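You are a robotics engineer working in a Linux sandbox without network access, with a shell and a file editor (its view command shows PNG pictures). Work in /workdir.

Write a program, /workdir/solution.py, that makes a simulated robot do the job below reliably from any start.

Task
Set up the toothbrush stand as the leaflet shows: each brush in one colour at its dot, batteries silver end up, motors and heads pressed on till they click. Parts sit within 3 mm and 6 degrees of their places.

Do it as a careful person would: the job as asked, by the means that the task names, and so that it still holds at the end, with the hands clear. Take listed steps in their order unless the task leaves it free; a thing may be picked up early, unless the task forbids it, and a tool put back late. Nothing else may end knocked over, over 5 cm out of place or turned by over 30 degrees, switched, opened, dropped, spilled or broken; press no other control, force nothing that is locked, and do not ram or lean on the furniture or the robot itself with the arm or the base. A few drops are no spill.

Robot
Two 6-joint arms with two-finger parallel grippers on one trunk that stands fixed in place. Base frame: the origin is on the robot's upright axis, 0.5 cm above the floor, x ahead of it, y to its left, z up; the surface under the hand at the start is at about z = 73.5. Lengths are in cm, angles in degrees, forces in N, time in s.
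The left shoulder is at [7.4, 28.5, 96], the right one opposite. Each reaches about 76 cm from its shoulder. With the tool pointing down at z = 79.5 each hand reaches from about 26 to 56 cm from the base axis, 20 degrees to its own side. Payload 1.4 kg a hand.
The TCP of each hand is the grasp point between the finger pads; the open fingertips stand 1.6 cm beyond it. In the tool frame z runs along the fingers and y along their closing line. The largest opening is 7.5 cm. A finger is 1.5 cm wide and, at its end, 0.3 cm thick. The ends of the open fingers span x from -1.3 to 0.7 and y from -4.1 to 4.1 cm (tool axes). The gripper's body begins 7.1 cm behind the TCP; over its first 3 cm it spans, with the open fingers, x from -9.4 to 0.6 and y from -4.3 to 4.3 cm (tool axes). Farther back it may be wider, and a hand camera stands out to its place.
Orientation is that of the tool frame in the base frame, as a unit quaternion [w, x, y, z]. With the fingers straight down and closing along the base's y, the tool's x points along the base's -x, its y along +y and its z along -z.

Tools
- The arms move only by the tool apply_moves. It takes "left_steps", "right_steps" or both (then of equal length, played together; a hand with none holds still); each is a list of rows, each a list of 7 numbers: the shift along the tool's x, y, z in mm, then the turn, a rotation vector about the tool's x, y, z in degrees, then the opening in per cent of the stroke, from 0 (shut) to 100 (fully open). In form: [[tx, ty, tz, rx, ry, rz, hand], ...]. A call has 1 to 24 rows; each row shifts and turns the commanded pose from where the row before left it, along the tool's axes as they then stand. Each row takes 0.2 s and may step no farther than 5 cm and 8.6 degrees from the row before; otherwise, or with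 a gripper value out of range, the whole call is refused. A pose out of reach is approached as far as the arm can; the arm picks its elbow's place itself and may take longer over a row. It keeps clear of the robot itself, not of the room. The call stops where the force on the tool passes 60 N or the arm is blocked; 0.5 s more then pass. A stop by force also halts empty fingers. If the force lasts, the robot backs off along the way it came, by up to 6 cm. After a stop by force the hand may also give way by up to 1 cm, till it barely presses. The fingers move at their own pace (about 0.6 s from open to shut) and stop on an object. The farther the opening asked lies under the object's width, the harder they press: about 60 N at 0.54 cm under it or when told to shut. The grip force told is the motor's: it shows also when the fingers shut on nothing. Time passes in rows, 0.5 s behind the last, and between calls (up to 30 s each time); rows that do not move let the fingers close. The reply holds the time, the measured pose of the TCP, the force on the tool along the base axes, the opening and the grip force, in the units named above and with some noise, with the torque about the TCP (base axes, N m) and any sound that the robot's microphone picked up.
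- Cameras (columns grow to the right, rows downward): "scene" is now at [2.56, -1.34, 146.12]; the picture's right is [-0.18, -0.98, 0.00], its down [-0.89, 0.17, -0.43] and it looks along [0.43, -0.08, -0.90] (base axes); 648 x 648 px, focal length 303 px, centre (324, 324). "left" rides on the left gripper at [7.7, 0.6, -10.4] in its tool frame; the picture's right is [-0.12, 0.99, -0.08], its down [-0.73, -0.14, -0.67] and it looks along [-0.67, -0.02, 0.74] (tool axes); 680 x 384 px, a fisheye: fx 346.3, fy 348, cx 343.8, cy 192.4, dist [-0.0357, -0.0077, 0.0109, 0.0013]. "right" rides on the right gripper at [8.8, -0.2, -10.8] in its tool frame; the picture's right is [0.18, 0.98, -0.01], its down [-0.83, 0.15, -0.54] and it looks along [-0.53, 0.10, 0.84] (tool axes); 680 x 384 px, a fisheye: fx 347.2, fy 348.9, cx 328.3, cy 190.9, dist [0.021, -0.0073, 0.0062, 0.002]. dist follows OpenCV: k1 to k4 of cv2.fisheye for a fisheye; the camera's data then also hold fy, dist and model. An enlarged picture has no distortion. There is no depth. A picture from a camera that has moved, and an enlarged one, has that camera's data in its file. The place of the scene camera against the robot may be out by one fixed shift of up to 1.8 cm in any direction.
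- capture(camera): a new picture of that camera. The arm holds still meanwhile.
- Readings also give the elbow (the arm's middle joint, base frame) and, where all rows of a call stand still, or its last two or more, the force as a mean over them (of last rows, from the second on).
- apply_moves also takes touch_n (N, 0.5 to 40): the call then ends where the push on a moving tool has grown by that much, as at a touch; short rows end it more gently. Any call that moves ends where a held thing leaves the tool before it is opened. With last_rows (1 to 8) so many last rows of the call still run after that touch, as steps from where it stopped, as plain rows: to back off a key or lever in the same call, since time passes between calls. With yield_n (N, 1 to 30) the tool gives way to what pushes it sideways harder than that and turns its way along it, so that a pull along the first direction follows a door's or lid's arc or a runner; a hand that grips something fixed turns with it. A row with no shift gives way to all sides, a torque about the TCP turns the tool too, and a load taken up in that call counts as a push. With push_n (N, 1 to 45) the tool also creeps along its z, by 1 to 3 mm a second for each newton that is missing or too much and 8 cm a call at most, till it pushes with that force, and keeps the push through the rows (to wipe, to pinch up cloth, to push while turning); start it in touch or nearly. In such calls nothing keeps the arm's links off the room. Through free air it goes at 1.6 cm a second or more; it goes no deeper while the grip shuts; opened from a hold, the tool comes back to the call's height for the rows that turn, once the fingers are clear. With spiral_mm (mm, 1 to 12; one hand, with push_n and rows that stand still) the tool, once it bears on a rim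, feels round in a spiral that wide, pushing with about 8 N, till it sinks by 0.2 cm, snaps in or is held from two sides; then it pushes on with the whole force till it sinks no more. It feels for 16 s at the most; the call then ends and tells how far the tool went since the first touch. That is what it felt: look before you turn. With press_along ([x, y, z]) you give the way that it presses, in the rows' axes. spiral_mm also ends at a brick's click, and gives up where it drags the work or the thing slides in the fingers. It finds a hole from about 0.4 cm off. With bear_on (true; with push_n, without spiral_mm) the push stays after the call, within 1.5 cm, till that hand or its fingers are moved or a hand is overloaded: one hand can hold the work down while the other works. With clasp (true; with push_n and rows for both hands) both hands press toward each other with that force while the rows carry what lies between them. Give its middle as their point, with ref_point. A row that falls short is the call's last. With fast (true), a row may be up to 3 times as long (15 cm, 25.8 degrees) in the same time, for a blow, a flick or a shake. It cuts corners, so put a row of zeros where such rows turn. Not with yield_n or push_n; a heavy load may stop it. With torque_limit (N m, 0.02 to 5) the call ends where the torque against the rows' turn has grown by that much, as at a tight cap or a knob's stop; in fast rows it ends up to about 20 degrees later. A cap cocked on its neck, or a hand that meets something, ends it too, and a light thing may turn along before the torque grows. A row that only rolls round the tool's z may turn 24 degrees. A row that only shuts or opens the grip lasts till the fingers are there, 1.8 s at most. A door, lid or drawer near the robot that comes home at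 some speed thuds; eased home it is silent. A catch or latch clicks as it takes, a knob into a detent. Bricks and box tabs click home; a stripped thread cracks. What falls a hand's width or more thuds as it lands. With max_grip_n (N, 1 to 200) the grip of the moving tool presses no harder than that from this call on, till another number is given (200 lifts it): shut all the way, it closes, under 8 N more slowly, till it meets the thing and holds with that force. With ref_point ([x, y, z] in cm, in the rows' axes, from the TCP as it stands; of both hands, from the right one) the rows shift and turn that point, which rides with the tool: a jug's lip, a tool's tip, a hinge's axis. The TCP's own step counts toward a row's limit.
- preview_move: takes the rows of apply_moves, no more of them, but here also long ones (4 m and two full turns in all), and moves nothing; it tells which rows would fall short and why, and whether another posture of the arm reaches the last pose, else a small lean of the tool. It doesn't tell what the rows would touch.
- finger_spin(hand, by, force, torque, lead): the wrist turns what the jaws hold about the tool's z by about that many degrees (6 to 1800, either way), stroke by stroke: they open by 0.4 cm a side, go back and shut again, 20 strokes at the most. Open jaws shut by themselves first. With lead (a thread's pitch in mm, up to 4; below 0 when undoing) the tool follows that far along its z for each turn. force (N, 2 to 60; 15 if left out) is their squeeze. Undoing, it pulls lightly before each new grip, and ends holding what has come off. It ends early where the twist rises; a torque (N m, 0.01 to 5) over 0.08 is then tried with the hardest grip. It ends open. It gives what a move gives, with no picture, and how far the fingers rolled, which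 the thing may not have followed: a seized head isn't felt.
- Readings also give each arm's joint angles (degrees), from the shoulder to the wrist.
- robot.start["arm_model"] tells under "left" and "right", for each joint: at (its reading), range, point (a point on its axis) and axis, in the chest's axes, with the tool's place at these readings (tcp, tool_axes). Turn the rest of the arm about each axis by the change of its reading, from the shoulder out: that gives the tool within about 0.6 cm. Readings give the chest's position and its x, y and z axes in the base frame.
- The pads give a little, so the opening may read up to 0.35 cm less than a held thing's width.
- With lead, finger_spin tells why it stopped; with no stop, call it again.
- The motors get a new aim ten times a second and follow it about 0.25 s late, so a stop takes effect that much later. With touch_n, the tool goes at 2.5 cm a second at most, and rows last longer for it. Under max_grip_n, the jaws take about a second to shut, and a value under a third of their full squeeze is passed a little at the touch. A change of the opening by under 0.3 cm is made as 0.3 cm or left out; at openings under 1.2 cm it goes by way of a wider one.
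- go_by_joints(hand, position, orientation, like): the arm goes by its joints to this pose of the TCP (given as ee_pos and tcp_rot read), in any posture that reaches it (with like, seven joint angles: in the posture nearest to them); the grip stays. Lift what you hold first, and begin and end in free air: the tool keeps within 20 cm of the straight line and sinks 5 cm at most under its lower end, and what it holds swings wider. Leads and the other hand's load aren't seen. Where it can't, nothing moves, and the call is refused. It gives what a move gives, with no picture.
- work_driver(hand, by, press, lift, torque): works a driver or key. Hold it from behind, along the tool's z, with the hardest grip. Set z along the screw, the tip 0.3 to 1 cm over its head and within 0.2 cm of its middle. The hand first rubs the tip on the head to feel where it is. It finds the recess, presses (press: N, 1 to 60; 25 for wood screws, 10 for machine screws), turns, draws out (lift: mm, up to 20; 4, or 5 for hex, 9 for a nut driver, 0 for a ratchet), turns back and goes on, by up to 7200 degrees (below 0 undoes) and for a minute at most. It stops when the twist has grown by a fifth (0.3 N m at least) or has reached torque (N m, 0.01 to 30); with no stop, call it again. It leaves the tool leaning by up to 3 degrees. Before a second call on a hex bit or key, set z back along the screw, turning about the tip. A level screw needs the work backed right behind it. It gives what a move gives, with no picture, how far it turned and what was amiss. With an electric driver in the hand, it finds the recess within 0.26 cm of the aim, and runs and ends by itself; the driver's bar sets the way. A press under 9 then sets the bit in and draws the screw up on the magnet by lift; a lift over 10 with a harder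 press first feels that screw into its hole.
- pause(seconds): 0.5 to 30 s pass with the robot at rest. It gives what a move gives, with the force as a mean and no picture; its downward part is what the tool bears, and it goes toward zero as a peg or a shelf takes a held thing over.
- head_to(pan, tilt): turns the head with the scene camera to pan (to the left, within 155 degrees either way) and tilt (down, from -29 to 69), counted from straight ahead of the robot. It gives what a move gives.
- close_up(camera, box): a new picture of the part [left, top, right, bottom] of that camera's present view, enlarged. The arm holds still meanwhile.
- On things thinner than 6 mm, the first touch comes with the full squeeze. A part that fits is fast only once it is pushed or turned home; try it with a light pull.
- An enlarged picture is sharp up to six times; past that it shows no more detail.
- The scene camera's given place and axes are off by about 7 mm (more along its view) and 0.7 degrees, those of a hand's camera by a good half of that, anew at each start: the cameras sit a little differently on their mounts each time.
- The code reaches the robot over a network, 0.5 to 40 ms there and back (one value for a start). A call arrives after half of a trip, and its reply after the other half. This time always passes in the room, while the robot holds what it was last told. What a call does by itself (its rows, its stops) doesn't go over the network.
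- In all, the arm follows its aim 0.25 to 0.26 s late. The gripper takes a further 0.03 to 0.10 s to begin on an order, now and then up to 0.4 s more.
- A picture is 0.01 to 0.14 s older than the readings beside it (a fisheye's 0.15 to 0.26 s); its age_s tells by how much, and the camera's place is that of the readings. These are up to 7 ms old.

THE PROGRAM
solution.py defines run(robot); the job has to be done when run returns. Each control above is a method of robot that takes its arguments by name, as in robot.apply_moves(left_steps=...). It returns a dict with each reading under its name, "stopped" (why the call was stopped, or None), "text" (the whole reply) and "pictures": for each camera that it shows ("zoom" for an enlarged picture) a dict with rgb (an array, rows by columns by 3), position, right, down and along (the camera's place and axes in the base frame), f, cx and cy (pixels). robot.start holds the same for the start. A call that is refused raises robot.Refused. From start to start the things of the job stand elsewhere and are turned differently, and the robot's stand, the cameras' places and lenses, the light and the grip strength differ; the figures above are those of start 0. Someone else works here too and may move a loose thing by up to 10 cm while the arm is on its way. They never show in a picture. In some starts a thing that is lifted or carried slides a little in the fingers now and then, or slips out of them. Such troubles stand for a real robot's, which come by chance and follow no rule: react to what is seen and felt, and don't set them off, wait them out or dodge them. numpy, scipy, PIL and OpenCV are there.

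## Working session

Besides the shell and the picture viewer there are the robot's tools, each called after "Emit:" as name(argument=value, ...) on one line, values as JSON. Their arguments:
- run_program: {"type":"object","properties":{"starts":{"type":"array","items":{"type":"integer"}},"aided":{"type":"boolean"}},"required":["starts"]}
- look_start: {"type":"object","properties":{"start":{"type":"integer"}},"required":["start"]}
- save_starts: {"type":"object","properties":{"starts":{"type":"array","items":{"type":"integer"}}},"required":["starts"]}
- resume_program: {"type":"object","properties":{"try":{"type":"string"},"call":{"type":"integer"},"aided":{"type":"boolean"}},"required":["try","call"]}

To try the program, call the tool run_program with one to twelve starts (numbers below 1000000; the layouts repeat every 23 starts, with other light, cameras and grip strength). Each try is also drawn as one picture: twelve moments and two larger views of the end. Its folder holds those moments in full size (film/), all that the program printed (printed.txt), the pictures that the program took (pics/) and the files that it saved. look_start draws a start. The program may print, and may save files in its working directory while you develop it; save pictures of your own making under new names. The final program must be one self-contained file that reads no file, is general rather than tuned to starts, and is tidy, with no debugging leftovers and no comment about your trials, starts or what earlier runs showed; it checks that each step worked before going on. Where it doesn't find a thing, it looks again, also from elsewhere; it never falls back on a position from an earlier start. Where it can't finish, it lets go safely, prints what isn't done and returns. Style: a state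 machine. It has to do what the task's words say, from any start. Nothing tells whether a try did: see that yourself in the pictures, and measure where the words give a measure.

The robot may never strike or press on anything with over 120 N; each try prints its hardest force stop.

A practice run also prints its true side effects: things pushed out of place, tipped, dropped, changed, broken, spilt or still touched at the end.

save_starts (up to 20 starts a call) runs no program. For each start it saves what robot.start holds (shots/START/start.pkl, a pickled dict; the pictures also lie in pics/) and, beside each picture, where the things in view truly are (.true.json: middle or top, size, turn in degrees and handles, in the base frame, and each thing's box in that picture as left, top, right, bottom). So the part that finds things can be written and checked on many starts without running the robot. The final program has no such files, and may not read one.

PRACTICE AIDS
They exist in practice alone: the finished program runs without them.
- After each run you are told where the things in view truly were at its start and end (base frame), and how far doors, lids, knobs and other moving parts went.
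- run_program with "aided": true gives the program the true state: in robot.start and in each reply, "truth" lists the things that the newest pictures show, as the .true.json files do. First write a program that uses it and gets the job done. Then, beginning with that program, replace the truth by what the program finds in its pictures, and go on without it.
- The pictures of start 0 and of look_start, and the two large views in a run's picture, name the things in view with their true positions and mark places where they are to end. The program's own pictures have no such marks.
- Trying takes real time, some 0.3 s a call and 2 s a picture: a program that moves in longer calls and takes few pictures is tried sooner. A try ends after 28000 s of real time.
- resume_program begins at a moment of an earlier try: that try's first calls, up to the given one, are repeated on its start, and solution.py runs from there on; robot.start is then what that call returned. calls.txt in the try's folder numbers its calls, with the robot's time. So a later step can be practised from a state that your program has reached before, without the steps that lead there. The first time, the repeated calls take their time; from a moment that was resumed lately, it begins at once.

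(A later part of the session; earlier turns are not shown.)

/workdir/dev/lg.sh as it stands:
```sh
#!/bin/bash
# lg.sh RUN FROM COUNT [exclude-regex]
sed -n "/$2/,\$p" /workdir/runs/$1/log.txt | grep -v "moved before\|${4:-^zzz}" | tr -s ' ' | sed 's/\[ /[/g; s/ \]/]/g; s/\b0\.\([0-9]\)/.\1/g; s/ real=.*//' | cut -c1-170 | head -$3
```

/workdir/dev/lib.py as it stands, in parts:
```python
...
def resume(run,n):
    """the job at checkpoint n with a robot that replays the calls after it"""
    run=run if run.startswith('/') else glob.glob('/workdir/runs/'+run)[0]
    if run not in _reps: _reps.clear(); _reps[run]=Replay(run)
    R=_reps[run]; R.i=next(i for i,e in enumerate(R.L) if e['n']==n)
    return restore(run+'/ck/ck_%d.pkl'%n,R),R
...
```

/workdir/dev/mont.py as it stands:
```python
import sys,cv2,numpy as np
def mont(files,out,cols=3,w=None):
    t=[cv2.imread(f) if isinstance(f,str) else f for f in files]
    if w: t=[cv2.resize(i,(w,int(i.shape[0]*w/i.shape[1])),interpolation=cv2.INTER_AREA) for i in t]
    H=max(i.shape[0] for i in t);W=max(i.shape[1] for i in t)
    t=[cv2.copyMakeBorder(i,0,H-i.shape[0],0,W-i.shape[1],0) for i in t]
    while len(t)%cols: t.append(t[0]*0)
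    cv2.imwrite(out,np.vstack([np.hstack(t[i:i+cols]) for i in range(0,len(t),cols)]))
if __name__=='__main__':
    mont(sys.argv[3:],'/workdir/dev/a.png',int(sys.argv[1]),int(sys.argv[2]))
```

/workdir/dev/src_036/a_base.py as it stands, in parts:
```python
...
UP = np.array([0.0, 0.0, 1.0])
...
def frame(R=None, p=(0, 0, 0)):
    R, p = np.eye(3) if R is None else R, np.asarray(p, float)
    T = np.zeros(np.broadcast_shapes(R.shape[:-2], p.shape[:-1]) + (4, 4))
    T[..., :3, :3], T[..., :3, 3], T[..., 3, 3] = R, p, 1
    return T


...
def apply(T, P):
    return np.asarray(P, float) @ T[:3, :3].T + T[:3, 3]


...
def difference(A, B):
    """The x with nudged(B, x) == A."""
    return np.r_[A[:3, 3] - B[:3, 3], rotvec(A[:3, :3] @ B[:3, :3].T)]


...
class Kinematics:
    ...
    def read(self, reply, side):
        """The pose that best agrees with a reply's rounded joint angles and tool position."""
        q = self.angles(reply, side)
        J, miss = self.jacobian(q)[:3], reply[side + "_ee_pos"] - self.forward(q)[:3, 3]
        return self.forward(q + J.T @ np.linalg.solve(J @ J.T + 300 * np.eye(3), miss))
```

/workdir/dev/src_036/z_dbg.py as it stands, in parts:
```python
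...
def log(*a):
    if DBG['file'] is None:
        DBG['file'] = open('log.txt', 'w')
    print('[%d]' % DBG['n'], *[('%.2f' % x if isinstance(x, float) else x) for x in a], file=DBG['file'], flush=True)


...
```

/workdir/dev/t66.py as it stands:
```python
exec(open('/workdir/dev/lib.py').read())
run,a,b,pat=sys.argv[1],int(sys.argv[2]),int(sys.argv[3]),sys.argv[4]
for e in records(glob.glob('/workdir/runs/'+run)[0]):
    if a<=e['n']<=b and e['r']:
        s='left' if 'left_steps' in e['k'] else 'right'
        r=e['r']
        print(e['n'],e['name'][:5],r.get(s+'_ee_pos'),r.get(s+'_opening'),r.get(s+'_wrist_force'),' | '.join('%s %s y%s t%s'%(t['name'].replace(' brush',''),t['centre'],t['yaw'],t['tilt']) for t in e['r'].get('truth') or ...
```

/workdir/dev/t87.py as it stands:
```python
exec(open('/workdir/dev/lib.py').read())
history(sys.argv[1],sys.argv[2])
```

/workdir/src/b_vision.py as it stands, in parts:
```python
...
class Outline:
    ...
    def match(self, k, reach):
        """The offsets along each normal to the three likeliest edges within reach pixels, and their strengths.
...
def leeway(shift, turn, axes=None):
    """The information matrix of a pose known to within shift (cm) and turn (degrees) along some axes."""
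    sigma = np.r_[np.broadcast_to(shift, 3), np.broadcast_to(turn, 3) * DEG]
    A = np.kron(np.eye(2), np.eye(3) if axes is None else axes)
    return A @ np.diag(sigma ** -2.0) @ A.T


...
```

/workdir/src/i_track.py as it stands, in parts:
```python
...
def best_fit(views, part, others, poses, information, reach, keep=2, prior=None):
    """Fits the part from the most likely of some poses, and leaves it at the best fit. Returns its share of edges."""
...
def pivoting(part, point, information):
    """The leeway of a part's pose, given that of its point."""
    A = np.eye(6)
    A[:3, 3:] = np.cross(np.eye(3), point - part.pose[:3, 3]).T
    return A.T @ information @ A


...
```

View /workdir/dev/a.png

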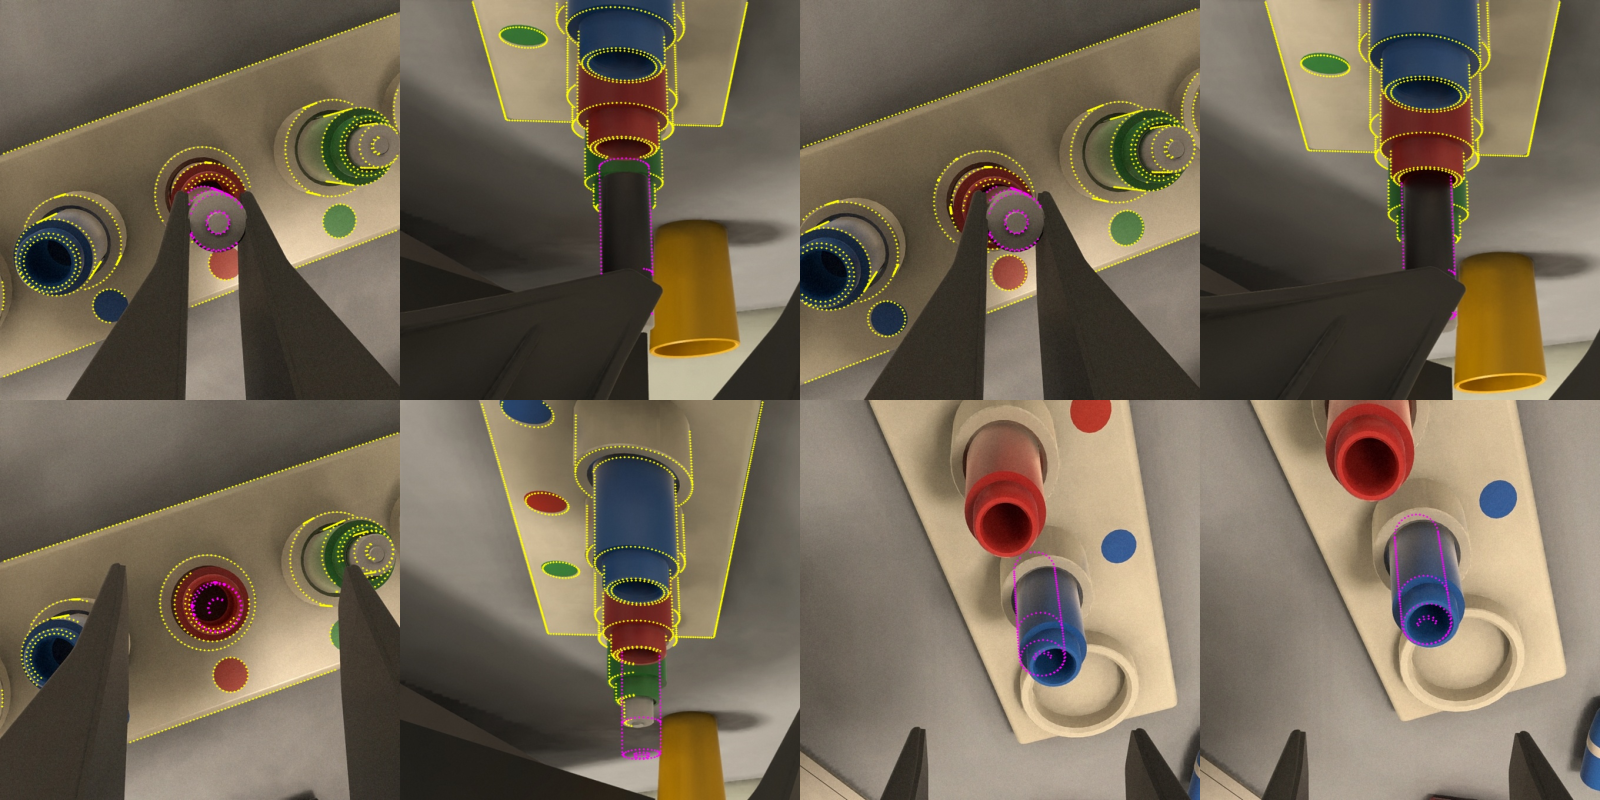

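```bash
cd /workdir; cat > dev/t100.py <<'E'
import glob,re,collections,sys,numpy as np
np.set_printoptions(precision=2,suppress=True,linewidth=200)
S=collections.defaultdict(list); Lo=collections.defaultdict(list); C=collections.defaultdict(list)
for d in sorted(sum((glob.glob('/workdir/runs/%s_*'%r) for r in sys.argv[1:]),[])):
    part=None
    for l in open(d+'/log.txt'):
        m=re.match(r'\[(\d+)\] == (\w+) (?:\w+ )?(\w+) t=',l)
        if m: part=m[3]; st=m[2]
        tag=d.split('/')[-1].replace('start','')+':'+l.split(']')[0][1:]
        m=re.match(r'\[\d+\] sunk \[(.*?)\]',l)
        if m: S[part].append((float(m[1].split()[2]),tag))
        m=re.match(r'\[\d+\] loose (?:[a-z]+ )?([a-z]+) (\S+) (\S+)',l)
        if m: Lo[m[1]].append((float(m[3]),float(m[2]),tag))
        m=re.match(r'\[\d+\] check (?:[a-z]+ )?([a-z]+) \[(.*?)\]',l)
        if m: C[m[1]].append((max(map(float,m[2].split())),tag))
for k,v in S.items(): v.sort(); print('sunk',k,len(v),np.percentile([x[0] for x in v],[0,10,50,90]),v[-5:])
for k,v in Lo.items(): v.sort(); print('loose',k,len(v),np.percentile([x[0] for x in v],[10,50]),[x for x in v if .3<x[0]<.66][:9])
for k,v in C.items(): v.sort(); print('check',k,len(v),np.percentile([x[0] for x in v],[10,50]),v[:6])
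E
python3 dev/t100.py 034 036 038 040
```

```text
sunk handle 96 [-0.14 -0.07  0.02  0.08] [(0.16, '034_136:102'), (0.16, '040_1020:195'), (0.24, '036_1005:148'), (0.28, '034_130:116'), (0.34, '036_1003:211')]
sunk battery 97 [0.71 1.01 1.23 1.43] [(1.6, '034_68:269'), (1.61, '036_1005:335'), (1.64, '036_1003:350'), (1.64, '036_1003:405'), (3.28, '040_1012:276')]
sunk motor 96 [-0.05  0.03  0.11  0.21] [(0.22, '040_1020:505'), (0.23, '040_1018:596'), (0.24, '040_1015:404'), (0.26, '036_1002:381'), (0.26, '036_1004:531')]
sunk head 96 [0.98 1.11 1.2  1.27] [(1.27, '038_1013:755'), (1.28, '038_1001:733'), (1.3, '034_134:710'), (1.3, '038_1013:700'), (1.34, '038_1011:828')]
sunk tube 32 [-0.24 -0.11 -0.03  0.04] [(0.02, '036_1001:984'), (0.04, '036_1006:898'), (0.07, '034_68:927'), (0.07, '036_1003:1152'), (0.07, '038_1013:806')]
sunk beaker 32 [-0.16 -0.13 -0.06  0.16] [(0.14, '036_1006:945'), (0.16, '034_91:910'), (0.19, '036_1003:1010'), (0.2, '038_1003:916'), (0.36, '036_1005:944')]
loose handle 205 [0.87 0.93] []
loose battery 225 [0.8  0.86] [(0.41, 0.6, '040_1012:292'), (0.46, 0.55, '040_1012:289')]
loose motor 618 [0.89 0.95] []
loose head 391 [0.89 0.94] [(0.33, 0.0, '040_1017:595'), (0.46, 0.53, '036_1004:736'), (0.53, 0.0, '040_1017:844'), (0.55, 0.0, '040_1017:830'), (0.56, 0.0, '040_1017:785'), (0.58, 0.0, '040_1017:875'), (0.62, 0.0, '040_1017:858'), (0.65, 0.0, '040_1017:889')]
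loose tube 172 [0.81 0.91] [(0.31, 0.0, '034_81:829'), (0.45, 0.68, '034_130:838'), (0.49, 0.67, '036_1001:869'), (0.64, 0.76, '036_1001:937'), (0.65, 0.86, '034_81:816')]
loose beaker 81 [0.7  0.84] [(0.59, 0.96, '036_1004:932'), (0.62, 0.96, '036_1004:929'), (0.64, 0.6, '038_1013:817'), (0.65, 0.98, '036_1005:885')]
check handle 96 [0.9  0.93] [(0.87, '036_1004:214'), (0.88, '034_130:224'), (0.88, '036_1006:203'), (0.88, '038_1009:210'), (0.89, '034_132:160'), (0.89, '038_1009:166')]
check battery 97 [0.89 0.92] [(0.52, '040_1012:281'), (0.82, '038_1011:260'), (0.82, '040_1016:244'), (0.85, '034_132:299'), (0.86, '034_68:274'), (0.86, '038_1007:342')]
check motor 96 [0.93 0.96] [(0.84, '034_68:632'), (0.87, '034_68:475'), (0.87, '038_1007:625'), (0.88, '036_1007:635'), (0.89, '040_1018:606'), (0.92, '034_132:487')]
check head 217 [0.91 0.95] [(0.27, '040_1017:1112'), (0.79, '036_1004:995'), (0.82, '040_1017:1114'), (0.83, '036_1004:975'), (0.85, '034_130:985'), (0.85, '034_136:907')]
check tube 77 [0.76 0.85] [(0.16, '040_1020:866'), (0.63, '034_81:1132'), (0.71, '034_45:1006'), (0.71, '038_1010:882'), (0.72, '034_132:1287'), (0.73, '040_1020:1072')]
check beaker 70 [0.72 0.84] [(0.68, '034_136:891'), (0.69, '036_1005:949'), (0.69, '038_1011:1008'), (0.69, '038_1013:874'), (0.7, '034_130:993'), (0.71, '036_1004:1003')]
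```

```bash
cd /workdir; cat dev/t95.py; sed -n '/^class Outline/,$p' src/b_vision.py | grep -v '^$'
```

```text
exec(open('/workdir/dev/lib.py').read())
for spec in sys.argv[1:]:
    run,n=spec.split(':'); n=int(n)
    job,v2=at(run,n); _,v1=at(run,n-1); v1.arm=job.leg.arm; v2.error=.3
    track_held([v1,v2],job.leg.pinch,job.bodies(job.leg.part))
class Outline:
    """The edges of one body that a view should show, each with the step in colour expected across it."""
    def __init__(self, view, body, others=(), spacing=6.0, side=1.5, clear=5.0):
        self.view, self.body = view, body
        pixel = view.pixel_size(body.point(body.shapes[0].middle))
        P, T = body.edges(view.eye, spacing * pixel)
        index = np.flatnonzero(view.inside(view.project(P), 3))
        P, T = P[index], T[index]
        uv = view.project(P)
        t = unit(view.project(P + 0.01 * T) - uv)
        n = np.stack([-t[:, 1], t[:, 0]], 1)
        steps = np.array([side, -side, clear, -clear])[:, None, None]
        rays = np.vstack([unit(P - view.eye), view.rays(uv + steps * n).reshape(-1, 3)])
        depth, paint, level, owner = (a.reshape(5, -1) for a in cast([body, *view.screens, *others], view.eye, rays))
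        away = np.linalg.norm(P - view.eye, axis=1)
        seen = (depth[0] > away - 0.06) & ~((owner[1:] > 0) & (depth[1:] < away - 0.15)).any(0)
        seen &= (owner[1:3] == 0).any(0)
        hue = PAINT_HUE[paint[1]] - PAINT_HUE[paint[2]]
        shade = PAINT_LIGHT[paint] + 0.3 * np.maximum(level, 0)
        light = shade[1] - shade[2] + 0.1 * np.clip(np.minimum(depth[2], 1e3) - np.minimum(depth[1], 1e3), -1, 1)
        size = np.linalg.norm(hue, axis=1)
        tinted = size > 0.3
        seen &= tinted | (np.abs(light) > 0.04) | (paint[1] != paint[2])
        probe = np.where(tinted[:, None], hue / np.maximum(size, 0.3)[:, None] ** 2, np.sign(light)[:, None] / 3)
        self.index, self.P, self.normal = index[seen], P[seen], n[seen]
        self.tinted, self.probe = tinted[seen], probe[seen].astype(np.float32)
        self.either = np.where(tinted | (np.abs(light) > 0.5), 0.0, np.where(paint[1] == paint[2], 0.25, 0.7))[seen]
        self.knee = np.where(tinted, 0.3, np.clip(0.2 * np.abs(light), 0.04, 0.2))[seen]
        self.paints = paint[1:3, seen].T
    def likeness(self, step):
        """How much steps in log colour, of shape (edges, n, 3), look like the expected ones; 1 is a fair likeness."""
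        g = np.einsum("ijk,ik->ij", step, self.probe)
        return np.maximum(g, -self.either[:, None] * g) / self.knee[:, None]
    def scores(self, uv, k):
        """The edges' mean strength, 0 to 1, for each of many placements; uv has the shape (edges, placements, 2)."""
        across = 1.2 * k * self.normal[:, None]
        g = self.likeness(tone(self.view.sample(uv + across, k)) - tone(self.view.sample(uv - across, k)))
        return (g * g / (1 + g * g) * self.view.inside(uv)).mean(0)
    def match(self, k, reach):
        """The offsets along each normal to the three likeliest edges within reach pixels, and their strengths.
        Gloss washes a part's colour out toward its rim, so a sharp step of any colour counts for something."""
        count = math.ceil(reach / k * 2) + 10
        offsets = np.arange(-count, count + 1) * k / 2
        line = self.view.project(self.P)[:, None] + offsets[:, None] * self.normal[:, None]
        along = self.normal[:, None, ::-1] * [1.5 * k, -1.5 * k]
        rgb = sum(self.view.sample(line + s * along, k) for s in (-1, 0, 1)) / 3
        steps, rises = (a[:, 4:] - a[:, :-4] for a in (tone(rgb), rgb))
        step, sizes = steps[:, 6:-6], np.linalg.norm(steps, axis=2) + 1e-6
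        size = sizes[:, 6:-6]
        sharp = 1 - sum(np.clip((step * s).sum(2) / size ** 2, 0, 1) for s in (steps[:, :-12], steps[:, 12:])) / 2
        grain = 0.02 + 2 * np.percentile(sizes, 15)
        g = np.maximum(self.likeness(step) * np.minimum(1.3 * sharp, 1), 1.2 * np.tanh((sharp * size / grain) ** 2 / 2))
        power = g * g / (1 + g * g) * (size >= sizes[:, 5:-7]) * (size > sizes[:, 7:-5])
        rows, best = np.arange(len(g))[:, None], np.argsort(-power * np.exp(-0.5 * (offsets[8:-8] / reach) ** 2))[:, :3]
        slope = np.einsum("ijlk,ijk->ijl", rises[rows[..., None], best[..., None] + np.arange(3, 10)], rises[rows, best + 6])
        top = slope[..., 1:-1].argmax(2)
        a, b, c = (slope[rows, range(3), top + i] for i in range(3))
        fine = np.clip((c - a) / np.maximum(2 * (2 * b - a - c), 1e-9), -1, 1)
        return offsets[best + 8] + (top - 2 + fine) * k / 2, power[rows, best]
    def burnt(self):
        """Which edges can't show, since they part pale paints where the picture is burnt out."""
        sides = self.view.project(self.P)[:, None] + [[3], [-3]] * self.normal[:, None]
        pale = PAINT_LIGHT[self.paints].min(1) >= PAINT_LIGHT[PAINT_ID["table"]]
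        return pale & (self.view.sample(sides).min((1, 2)) > 0.88)
    def gradient(self):
        """Pixels along each normal for a shift of the edge's point."""
        base = self.view.project(self.P)
        return np.stack([((self.view.project(self.P + 0.01 * e) - base) * self.normal).sum(1) / 0.01
                         for e in np.eye(3)], 1)
# ----------------------------------------------------------------- fitting
def leeway(shift, turn, axes=None):
    """The information matrix of a pose known to within shift (cm) and turn (degrees) along some axes."""
    sigma = np.r_[np.broadcast_to(shift, 3), np.broadcast_to(turn, 3) * DEG]
    A = np.kron(np.eye(2), np.eye(3) if axes is None else axes)
    return A @ np.diag(sigma ** -2.0) @ A.T
def best_shift(outlines, reach, k):
    """The shift in pixels, within reach, that lays the outlines best on their picture, and its score."""
    ticks = np.arange(-round(reach / k), round(reach / k) + 1) * float(k)
    grid = np.stack(np.meshgrid(ticks, ticks), -1).reshape(-1, 2)
    outlines = [o for o in outlines if len(o.P)]
    if not outlines:
        return np.zeros(2), 0.0
    score = sum(len(o.P) * o.scores(o.view.project(o.P)[:, None] + grid, k) for o in outlines)
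    score /= sum(len(o.P) for o in outlines)
    best = (score * (1 - 0.15 * (grid ** 2).sum(1) / reach ** 2)).argmax()
    return grid[best], float(score[best])
def aim_view(view, bodies, others, reach, k):
    """Turns the view's camera so that the bodies fall on their edges; reach is in pixels."""
    outlines = [Outline(view, b, [o for o in (*bodies, *others) if o is not b], 2.5 * k, 0.8 * k) for b in bodies]
    shift, score = best_shift(outlines, reach, k)
    if score > 0:
        uv = view.project(np.vstack([o.P for o in outlines])).mean(0)
        view.pose = frame(turn_onto(view.rays(uv + shift), view.rays(uv)) @ view.pose[:3, :3], view.eye)
    return score
def narrowing(view, point, reach, count=4):
    """Stages (coarseness, reach in pixels) for a fit that starts up to reach (cm) off at a point."""
    pixel = view.pixel_size(point)
    last = 2.0 if pixel > 0.03 else 3.0
    return [(1 if r < 5 else 2, r) for r in np.geomspace(max(reach / pixel, last + 1), last, count)]
class Fit:
    """Lays bodies on their edges in some views, by moving the bodies and cameras that are set free."""
    def __init__(self):
        self.free, self.pairs = [], []
        self.support, self.cover = {}, None
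    def loosen(self, item, information, prior=None):
        self.free.append((item, item.pose.copy() if prior is None else prior, information))
        return self
    def watch(self, views, bodies, others=()):
        for view, body in itertools.product(views, bodies):
            self.pairs.append((view, body, [o for o in (*bodies, *others) if o is not body]))
        return self
    def solve(self, stages=((4, 12), (2, 6), (2, 4), (1, 3), (1, 2))):
        slot = {id(item): 6 * i for i, (item, _, _) in enumerate(self.free)}
        for k, reach in stages:
            rows, offsets, powers, outlines = [np.zeros((0, 6 * len(self.free)))], [np.zeros((0, 3))], [np.zeros((0, 3))], []
            for view, body, others in self.pairs:
                outline = Outline(view, body, others, spacing=3.0 + 1.5 * k, side=0.7 + 0.6 * k)
                if not len(outline.P):
                    continue
                outlines.append(outline)
                offset, power = outline.match(k, reach)
                g = outline.gradient()
                J = np.zeros((len(g), 6 * len(self.free)))
                for item, sign in ((body, 1), (view, -1)):
                    if id(item) in slot:
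                        J[:, slot[id(item)]:][:, :6] = sign * np.c_[g, np.cross(outline.P - item.pose[:3, 3], g)]
                rows.append(J)
                offsets.append(offset)
                powers.append(power)
            J, offsets, powers = np.vstack(rows), np.vstack(offsets), np.vstack(powers)
            prior = block_diag(*[info for _, _, info in self.free])
            pull = prior @ np.concatenate([difference(at, item.pose) for item, at, _ in self.free])
            x = np.zeros(len(pull))
            for width in np.geomspace(0.7 * reach, 0.5 * k, 6):
                near = (1 + ((offsets - (J @ x)[:, None]) / width) ** 2) ** -1.5
                pick = range(len(J)), (near * powers ** 2).argmax(1)
                offset, power, w = offsets[pick], powers[pick], (near * powers)[pick] / k ** 2
                H = (J.T * w) @ J + prior
                x = np.linalg.solve(H, (J.T * w) @ offset + pull)
            for item, _, _ in self.free:
                item.pose = nudged(item.pose, x[slot[id(item)]:][:6])
        self.cover = np.linalg.inv(H)
        good = (np.abs(offset - J @ x) < 0.55 * reach) & (power > 0.3)
        self.support = {id(body): np.zeros(2, int) for _, body, _ in self.pairs}
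        for outline in outlines:
            own, good = np.split(good, [len(outline.P)])
            self.support[id(outline.body)] += own.sum(), len(own) - int(0.8 * (outline.burnt() & ~own).sum())
        return self
    def share(self, body):
        """The share of the body's expected edges that the pictures bear out."""
        good, count = self.support[id(body)]
        return good / max(count, 15)
    def spread(self, item):
        i = 6 * [id(f[0]) for f in self.free].index(id(item))
        return self.cover[i:i + 6, i:i + 6]
```

```bash
cd /workdir; dev/lg.sh 040_start1020 '^\[837\] leg' 150 'poise \|stand \|dipped\|creep' | cut -c1-130; python3 dev/t87.py 040_start1020 tube | tail -32 | cut -c1-100
```

```text
[837] leg tube right cost 2.78 g 45.00 .30 skew .00 4 [37.4 -13.13 76.]
[837] == APPROACH tube t=1166
[842] loose tube .36 .90 [-.13 -.08 -.04 -.08 -.4 1.09]
[842] == GRASP tube t=1176
[846] loose tube .76 .86 [-.09 .39 .08 -.09 -.54 1.43]
[846] grasp miss [-.18 .1 .12] gap 4.97
[851] closed .95 1.37 9.80
[852] == CARRY tube t=1191
[858] watch 2 1.00 .87 32.00
[860] held tube [.32 .37 .3] [.08 -.61 .64 4.19 -2.19 -.5]
[860] TROUBLE the tube isn't in the fingers as it should be
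[860] == RECOVER tube t=1202
[861] == RELEASE tube t=1209
[864] == CHECK tube t=1214
[866] check tube [.16 .16 .14] [.02 .01 -.31 1.16 .3 29.15] False
[866] TROUBLE the tube isn't where it was
[866] == RECOVER tube t=1214
[869] == CHOOSE tube t=1222
[869] == SEARCH tube t=1222
[869] tight route 2 2 [.6 3.45] [4, 17]
[897] census tube .41 [41.32 -21.77 75.74] False True
[897] == CHOOSE tube t=1270
[897] leg beaker right cost 4.74 g 70.00 .70 skew .00 3 [37.35 9.13 76.]
[897] == APPROACH beaker t=1270
[900] loose beaker .50 .66 [-.35 .21 .15 -.07 .29 -.31]
[900] == GRASP beaker t=1276
[906] loose beaker .95 .85 [-.05 -.05 .04 -.06 -.1 .88]
[906] grasp miss [-.24 -.22 -.19] gap 7.50
[909] closed 5.33 5.36 25.60
[910] == CARRY beaker t=1289
[917] watch 2 1.00 .97 32.00
[919] held beaker [.71 .79] [-.42 -.15 -.09 .81 -.13 -.93]
[919] == ALIGN beaker t=1303
[926] held beaker [.78 .75] [.13 .08 -.02 -.25 .16 .26]
[926] poised [-.08 -.04] .64 tilt [-.49 -.76]
[931] held beaker [.8 .77] [-.03 -0. -.03 -.09 -.18 .1]
[931] poised [-.07 .01] .72 tilt [-.62 -1.12]
[937] held beaker [.77 .74] [.03 .01 .01 .03 .09 -.04]
[937] poised [-.2 .12] .56 tilt [-.09 -.94]
[941] held beaker [.79 .76] [.06 -.02 .05 .23 -.25 -.27]
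[941] poised [-.01 .09] .70 tilt [-.8 -1.02]
[941] == INSERT beaker t=1329
[944] held beaker [.97] [.03 -.04 .03 -.05 -.59 .04]
[944] seen at [-.03 -.17 -.66] True
[945] sunk [.04 -.03 -.06] tilt [-.29 .43] [-2.72 -6.46 3.57]
[945] == RELEASE beaker t=1337
[948] == CHECK beaker t=1342
[950] check beaker [.89 .85] [-.13 .08 -.01 .24 .59 -.09] False
[950] == CHOOSE beaker t=1342
[950] leg tube right cost 7.39 g 70.00 1.10 skew .00 4 [37.4 -13.13 76.]
[950] == APPROACH tube t=1342
[956] loose tube .90 .88 [-.02 .09 .2 7.53 3.08 1.89]
[956] == GRASP tube t=1355
[963] loose tube .89 .92 [.11 .14 .09 .11 -.07 .23]
[963] grasp miss [-.06 -.12 .68] gap 7.50
[968] loose tube .89 .91 [0. -.05 .04 -.33 -.1 -.01]
[968] grasp miss [-.23 -.41 .67] gap 7.50
[972] loose tube .90 .93 [.01 .06 .01 -.04 -.05 .04]
[972] grasp miss [-.29 -.42 .72] gap 7.50
[975] loose tube .89 .92 [-.02 .09 .05 .13 .08 .04]
[975] grasp miss [-.1 -.5 .8] gap 7.50
[975] TROUBLE the fingers don't get around the tube
[975] == RECOVER tube t=1378
[978] == CHOOSE tube t=1382
[978] leg tube right cost 10.81 g 65.00 1.10 skew .00 4 [37.4 -13.13 76.]
[978] == APPROACH tube t=1382
[981] loose tube .94 .96 [.03 .06 .06 -.41 .46 .04]
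[981] == GRASP tube t=1386
[986] loose tube .96 .96 [.04 -.26 0. -.67 2.11 .05]
[986] grasp miss [-.14 -.12 -.01] gap 5.46
[996] closed 3.09 3.06 7.60
[997] == CARRY tube t=1405
[1004] watch 2 .88 .71 32.00
[1006] held tube [.91] [.06 .04 .07 2.83 -1.18 .75]
[1006] == ALIGN tube t=1418
[1012] held tube [.88] [.03 .01 -.04 2.11 .39 1.]
[1012] poised [-.04 -.07] .79 tilt [-.84 -.38]
[1022] held tube [.89] [-.07 .03 .03 .84 .12 .38]
[1022] poised [-.11 .29] .22 tilt [1.12 .41]
[1029] held tube [.87] [-.02 .03 -.02 .02 -.1 -.18]
[1029] poised [.01 .12] .43 tilt [.77 .76]
[1032] held tube [.88] [.04 .01 -0. -.11 .04 -.15]
[1032] poised [.05 -.09] .42 tilt [.63 1.1]
[1032] == INSERT tube t=1443
[1038] held tube [.92] [-.17 -.05 .35 .43 -3.65 .2]
[1038] seen at [.1 .07 -.6] True
[1039] sunk [.24 .27 0.] tilt [-.94 -.17] [-1.29 1.32 4.81]
[1039] == RELEASE tube t=1452
[1042] == CHECK tube t=1457
[1044] check tube [.99] [.02 -0. -.01 .08 -.01 4.46] False
[1044] TROUBLE the tube isn't home yet
[1044] == RECOVER tube t=1457
[1047] == CHOOSE tube t=1463
[1047] leg tube right cost 2.26 g -5.00 .30 skew .00 4 [37.42 -13.13 75.99]
[1047] == APPROACH tube t=1463
[1053] == GRASP tube t=1476
[1057] base [.01 -.03 .07] 145 202
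[1057] grasp miss [-.03 .02 .17] gap 4.97
[1065] closed 1.27 1.37 8.40
[1065] == TURN tube t=1492
[1066] base [-.04 .01 .2] 129 223
[1066] held tube [.61 .55 .38] [-.06 .12 .08 -.67 -1.4 .26]
[1066] spin 3.71
[1068] base [-.03 -.02 -.03] 62 149
[1068] held tube [.68 .7] [.09 -.01 .03 .11 1.17 .75]
[1068] spin -.66
[1068] == RELEASE tube t=1496
[1071] == CHECK tube t=1503
[1072] check tube [.73 .72] [.03 .01 -.13 -.24 .32 -.16] False
[1072] == CHOOSE tube t=1503
[1072] == INSPECT tube t=1503
[1078] watch 1 1.00 .99 24.00
[1081] watch 2 1.00 .99 24.00
[1082] base [.01 0. -.01] 188 193
[1083] base [.01 .04 -.01] 122 127
[1083] check blue head [.96] [-.01 0. -.02 -.11 .21 -1.48] True
[1084] base [-.01 -.03 -0.] 182 192
[1085] base [0. -.02 -.01] 133 144
[1085] check red head [.93] [0. 0. -.03 -.03 .05 -.93] True
[1086] base [.02 .04 -.02] 187 197
[1087] base [-0. -0. -0.] 148 157
[1087] check green head [.97] [0. -.01 -.03 .13 .15 -1.24] True
[1089] check tube [.78 .74] [.08 .03 .09 -.17 .29 -1.09] False
[1091] check beaker [.82 .78] [0. .03 -.07 .52 -.39 .05] False
[1091] == CHOOSE tube t=1521
[1091] == FINISH tube t=1521
0 teal toothpaste tube [57.4, -2.2, 79.6] 80.0 0 [74.1, 85.0]
852 teal toothpaste tube [57.5, -0.7, 80.1] 75.0 1 [74.6, 85.7]
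853 teal toothpaste tube [38.3, -12.6, 83.2] 84.0 1 [77.6, 88.7]
863 teal toothpaste tube [42.7, -22.2, 75.0] 24.0 100 [72.5, 77.5]
997 teal toothpaste tube [42.6, -22.2, 77.5] 24.0 99 [75.1, 80.0]
998 teal toothpaste tube [37.8, -14.7, 89.3] 87.0 4 [83.6, 94.9]
999 teal toothpaste tube [38.1, -14.3, 84.4] 87.0 2 [78.8, 90.0]
1007 teal toothpaste tube [38.3, -13.5, 82.6] 91.0 1 [77.1, 88.1]
1008 teal toothpaste tube [38.4, -13.4, 83.1] 91.0 1 [77.6, 88.7]
1009 teal toothpaste tube [38.9, -13.5, 83.4] 90.0 2 [77.8, 89.0]
1010 teal toothpaste tube [38.7, -13.6, 83.2] 90.0 2 [77.7, 88.8]
1014 teal toothpaste tube [38.5, -13.4, 83.1] 90.0 1 [77.5, 88.6]
1015 teal toothpaste tube [38.6, -13.7, 82.9] 89.0 1 [77.4, 88.4]
1016 teal toothpaste tube [38.8, -13.2, 83.1] 90.0 1 [77.6, 88.6]
1017 teal toothpaste tube [38.6, -13.4, 82.9] 90.0 0 [77.4, 88.4]
1018 teal toothpaste tube [38.3, -13.5, 82.6] 90.0 0 [77.1, 88.1]
1020 teal toothpaste tube [38.5, -13.4, 82.6] 90.0 0 [77.1, 88.1]
1023 teal toothpaste tube [38.6, -13.3, 82.9] 90.0 0 [77.4, 88.4]
1024 teal toothpaste tube [38.7, -13.6, 82.9] 90.0 1 [77.4, 88.4]
1027 teal toothpaste tube [38.7, -13.4, 82.8] 90.0 0 [77.3, 88.3]
1030 teal toothpaste tube [38.7, -13.6, 82.8] 89.0 1 [77.3, 88.4]
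1033 teal toothpaste tube [38.5, -13.7, 82.2] 90.0 1 [76.6, 87.7]
1034 teal toothpaste tube [38.3, -13.7, 81.4] 91.0 3 [75.8, 87.0]
1036 teal toothpaste tube [38.4, -13.6, 81.8] 90.0 3 [76.2, 87.3]
1039 teal toothpaste tube [38.7, -13.7, 81.1] 93.0 1 [75.6, 86.6]
1041 teal toothpaste tube [38.5, -13.7, 81.1] 93.0 0 [75.6, 86.6]
1067 teal toothpaste tube [38.6, -13.7, 81.1] 89.0 0 [75.6, 86.6]
```

```bash
cd /workdir; python3 dev/t66.py 040_start1020 845 863 tube | cut -c1-150; python3 dev/mont.py 3 500 runs/040_start1020/ov/{846,859,860}.jpg; python3 dev/t95.py 040_start1020:860 2>&1 | tail -1
```

```text
845 apply [57.46, -1.7, 82.72] 4.98 [-7.7, -2.6, 1.3] teal toothpaste tube [57.4, -2.2, 79.6] y80.0 t0
846 close None None None teal toothpaste tube [57.4, -2.2, 79.6] y80.0 t0
847 apply [57.85, -1.36, 83.54] 4.98 [-7.7, -2.2, -0.3] teal toothpaste tube [57.4, -2.2, 79.6] y80.0 t0
848 apply [57.82, -1.38, 84.0] 4.98 [-1.7, 0.0, 0.2] teal toothpaste tube [57.4, -2.2, 79.6] y80.0 t0
849 apply [57.61, -1.43, 83.97] 4.98 [0.0, -0.2, -0.3] teal toothpaste tube [57.4, -2.2, 79.6] y80.0 t0
850 apply [57.61, -1.43, 83.96] 2.39 [1.0, -0.5, 0.6] teal toothpaste tube [57.4, -2.2, 79.6] y80.0 t0
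851 apply [57.61, -1.42, 83.97] 0.95 [0.8, -0.1, 0.1] teal toothpaste tube [57.5, -2.2, 79.6] y79.0 t1
852 apply [57.31, -1.51, 86.37] 0.32 [-1.6, -1.0, -3.6] teal toothpaste tube [57.5, -0.7, 80.1] y75.0 t1
853 apply [38.43, -13.71, 88.9] 0.32 [-0.3, -1.1, 2.6] teal toothpaste tube [38.3, -12.6, 83.2] y84.0 t1
854 go_by [38.43, -13.73, 88.87] 0.32 [-1.5, -0.6, 0.5] teal toothpaste tube [38.3, -12.6, 83.1] y84.0 t1
855 close None None None teal toothpaste tube [38.3, -12.6, 83.1] y84.0 t1
856 apply [20.89, -11.7, 90.11] 5.74 [0.7, 1.1, 2.8] teal toothpaste tube [38.3, -12.6, 83.1] y84.0 t1
857 go_by [38.43, -13.73, 88.86] 0.32 [-2.5, -0.1, 0.3] teal toothpaste tube [38.3, -12.6, 83.1] y84.0 t1
858 close None None None teal toothpaste tube [38.3, -12.6, 83.1] y84.0 t1
859 close None None None teal toothpaste tube [38.3, -12.6, 83.1] y84.0 t1
860 close None None None teal toothpaste tube [38.3, -12.6, 83.1] y84.0 t1
861 apply [38.43, -13.73, 88.86] 0.32 [-2.0, -0.7, 1.3] teal toothpaste tube [38.3, -12.6, 83.1] y85.0 t1
862 apply [38.44, -13.75, 88.9] 0.32 [0.0, 0.2, -0.4] teal toothpaste tube [38.3, -12.6, 83.1] y85.0 t2
863 apply [38.45, -13.78, 88.9] 4.56 [-0.6, 0.7, 0.2] teal toothpaste tube [42.7, -22.2, 75.0] y24.0 t100
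[0] held tube [0.37 0.71] [ 0.45 -0.64  0.16  4.77  2.22 -0.36]
```

View /workdir/dev/a.png

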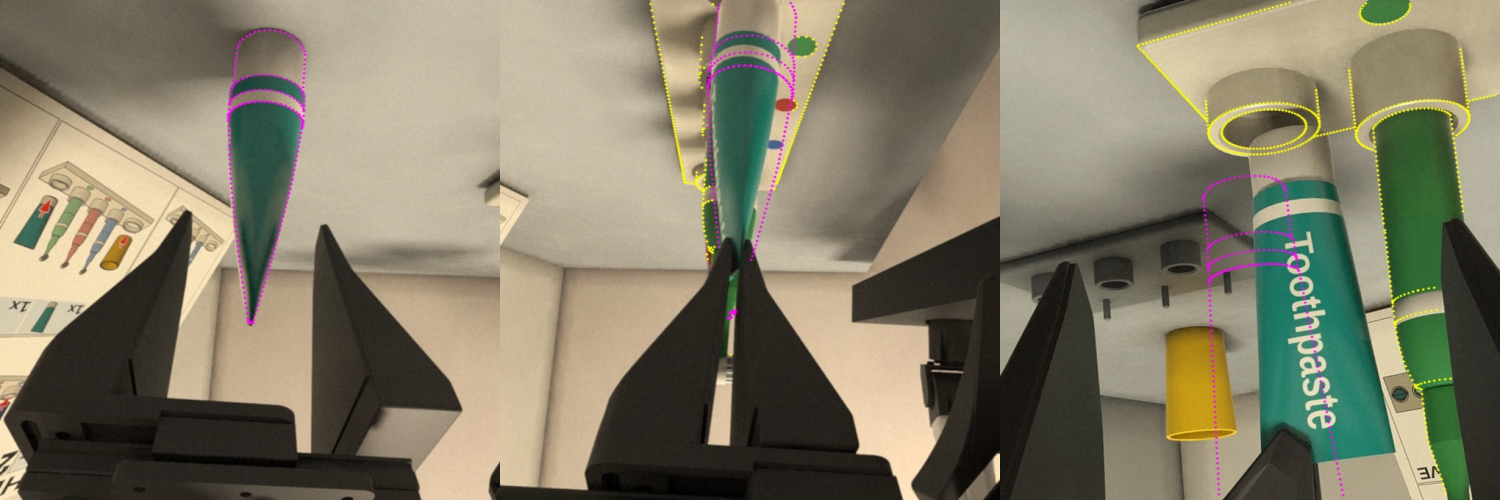

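```bash
cd /workdir; cat > dev/t101.py <<'E'
exec(open('/workdir/dev/lib.py').read())
_th=track_held
def track_held(views,pinch,others):
    arm,tool=views[0].arm,views[0].tool; part=arm.held; point=apply(tool,pinch); e=tool@arm.hold
    give=lambda p: pivoting(p, point, leeway([0.25, 0.1, 0.25], [1.5, 3, 1], tool[:3, :3]))
    for s in (-.8,-.4,0,.4,.8):
        t=time.time(); sh=best_fit(views,part,others,[e@frame(p=s*UP)],give,0.3,2,e); print('   slide',s,'%.3f'%sh,difference(part.pose,e)/U,'%.2f s'%(time.time()-t))
    return _th(views,pinch,others)
job,R=resume(sys.argv[1],int(sys.argv[2]))
_l=log
def log(*a):
    if a[0] in('held','poised','seen at'): _l(*a)
try:
    for i in range(3): job.state=getattr(job,job.state.name.lower())()
except End: pass
E
python3 dev/t101.py 040_start1012 251 2>&1 | head -40
```

```text
   slide -0.8 0.757 [-0.04  0.03 -0.85  0.52 -0.3   0.14] 0.05 s
   slide -0.4 0.832 [-0.01  0.02 -0.07  0.51 -0.25  0.14] 0.05 s
   slide 0 0.837 [-0.01  0.02 -0.02  0.51 -0.32  0.15] 0.05 s
   slide 0.4 0.927 [ 0.01  0.02  0.31  0.5  -0.29  0.15] 0.05 s
   slide 0.8 0.762 [ 0.03  0.01  0.84  0.46 -0.2   0.13] 0.05 s
[0] held battery [0.84] [-0.03 -0.01  0.01  0.58 -0.17  0.17]
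   slide -0.8 0.826 [-0.    0.08 -0.76  0.41 -1.12  0.29] 0.05 s
   slide -0.4 0.821 [-0.04  0.03 -0.28  0.05 -0.35  0.07] 0.05 s
   slide 0 0.872 [-0.05  0.02 -0.11 -0.04 -0.16  0.02] 0.05 s
   slide 0.4 0.914 [-0.01  0.    0.28 -0.07 -0.07  0.  ] 0.05 s
   slide 0.8 0.815 [-0.01 -0.    0.62 -0.05 -0.02 -0.01] 0.05 s
[0] held battery [0.87] [-0.09  0.02  0.07  0.09  0.13  0.03]
[0] poised [-0.11  0.16] 0.66 tilt [ 0.32 -1.6 ]
   slide -0.8 0.794 [-0.05 -0.01 -0.66 -0.09  0.13 -0.05] 0.05 s
   slide -0.4 0.780 [-0.04 -0.02 -0.34 -0.09  0.13 -0.05] 0.05 s
   slide 0 0.842 [-0.02 -0.02 -0.01 -0.08  0.12 -0.04] 0.05 s
   slide 0.4 0.906 [ 0.01 -0.03  0.42 -0.02  0.03 -0.01] 0.05 s
   slide 0.8 0.801 [ 0.03 -0.03  0.62  0.02 -0.03  0.01] 0.05 s
[0] held battery [0.84] [ 0.    0.03  0.01 -0.14 -0.02 -0.04]
[0] poised [-0.    0.03] 0.74 tilt [ 0.05 -1.15]
   slide -0.8 0.903 [-0.03 -0.03 -0.47 -0.11  0.09 -0.04] 0.05 s
   slide -0.4 0.898 [-0.03 -0.02 -0.33 -0.09  0.08 -0.04] 0.05 s
   slide 0 0.905 [ 0.   -0.    0.04 -0.04  0.06 -0.02] 0.05 s
   slide 0.4 0.910 [ 0.06  0.01  0.42  0.04 -0.09  0.04] 0.05 s
   slide 0.8 0.817 [ 0.05  0.01  0.66  0.01  0.13 -0.02] 0.05 s
[0] held battery [0.91] [ 0.03 -0.   -0.03 -0.07 -0.   -0.02]
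[0] seen at [-0.18 -0.22 -0.42] True
```

```bash
cd /workdir; cat runs/0[234]*/log.txt | grep ' closed ' | awk '$3<0.6{print $3,$4,$5}' | sort | uniq -c | sort -k2 | head -40 | tr '\n' ';'; sed -n '/^class View/,/^class Outline/p' src/b_vision.py | head -50
```

```text
      1 0.00 1.22 0.00;      3 0.00 1.22 0.10;      1 0.00 1.22 16.90;      1 0.00 1.22 18.50;      1 0.00 1.22 29.40;      1 0.00 1.22 34.10;      1 0.00 1.22 36.60;      1 0.00 1.33 11.40;      1 0.00 1.33 11.60;      1 0.00 1.33 12.10;      1 0.00 1.33 34.60;      1 0.00 1.33 35.00;      1 0.00 3.13 21.60;      1 0.00 3.57 10.40;      1 0.10 1.33 0.10;      1 0.29 0.46 58.30;      1 0.33 0.45 60.30;      1 0.34 0.45 55.50;      1 0.34 0.45 55.60;      1 0.34 0.45 57.30;      1 0.34 0.45 60.00;      1 0.36 0.45 52.80;      1 0.36 0.45 56.00;      1 0.37 0.46 52.70;class View:
    """A picture with its lens and the best known pose of its camera."""

    def __init__(self, picture, pose=None):
        self.rgb = picture["rgb"]
        self.size = np.array(self.rgb.shape[1::-1])
        self.f = np.array([picture["f"], picture.get("fy", picture["f"])], float)
        self.centre = np.array([picture["cx"], picture["cy"]]) - 0.5
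        self.dist = picture.get("dist") if picture.get("model") == "fisheye" else None
        self.pose = camera_pose(picture) if pose is None else pose
        self.levels, self.glimpses, self.robot = {}, {}, []
        self.paints = self.open = self.dark = None

    @property
    def eye(self):
        return self.pose[:3, 3]

    @property
    def screens(self):
        """The bodies of the robot that stood in the picture."""
        return self.robot

    def bent(self, theta):
        k, t = self.dist, theta * theta
        return theta * (1 + t * (k[0] + t * (k[1] + t * (k[2] + t * k[3]))))

    def project(self, P):
        c = (np.asarray(P, float) - self.eye) @ self.pose[:3, :3]
        if self.dist is None:
            return c[..., :2] / np.maximum(c[..., 2:], 1e-3) * self.f + self.centre
        r = np.maximum(np.linalg.norm(c[..., :2], axis=-1, keepdims=True), 1e-9)
        return c[..., :2] / r * self.bent(np.arctan2(r, c[..., 2:])) * self.f + self.centre

    def rays(self, uv):
        m = (np.asarray(uv, float) - self.centre) / self.f
        if self.dist is None:
            return unit(np.concatenate([m, np.ones_like(m[..., :1])], -1)) @ self.pose[:3, :3].T
        r = np.maximum(np.linalg.norm(m, axis=-1, keepdims=True), 1e-9)
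        table = np.linspace(0, 1.4, 400)
        theta = np.interp(r, self.bent(table), table)
        return np.concatenate([m / r * np.sin(theta), np.cos(theta)], -1) @ self.pose[:3, :3].T

    def on_level(self, uv, z):
        d = self.rays(uv)
        return self.eye + d * (z - self.eye[2]) / np.minimum(d[..., 2:], -1e-3)

    def inside(self, uv, margin=0):
        return ((uv >= margin) & (uv <= self.size - 1 - margin)).all(-1)

    def pixel_size(self, P):
```

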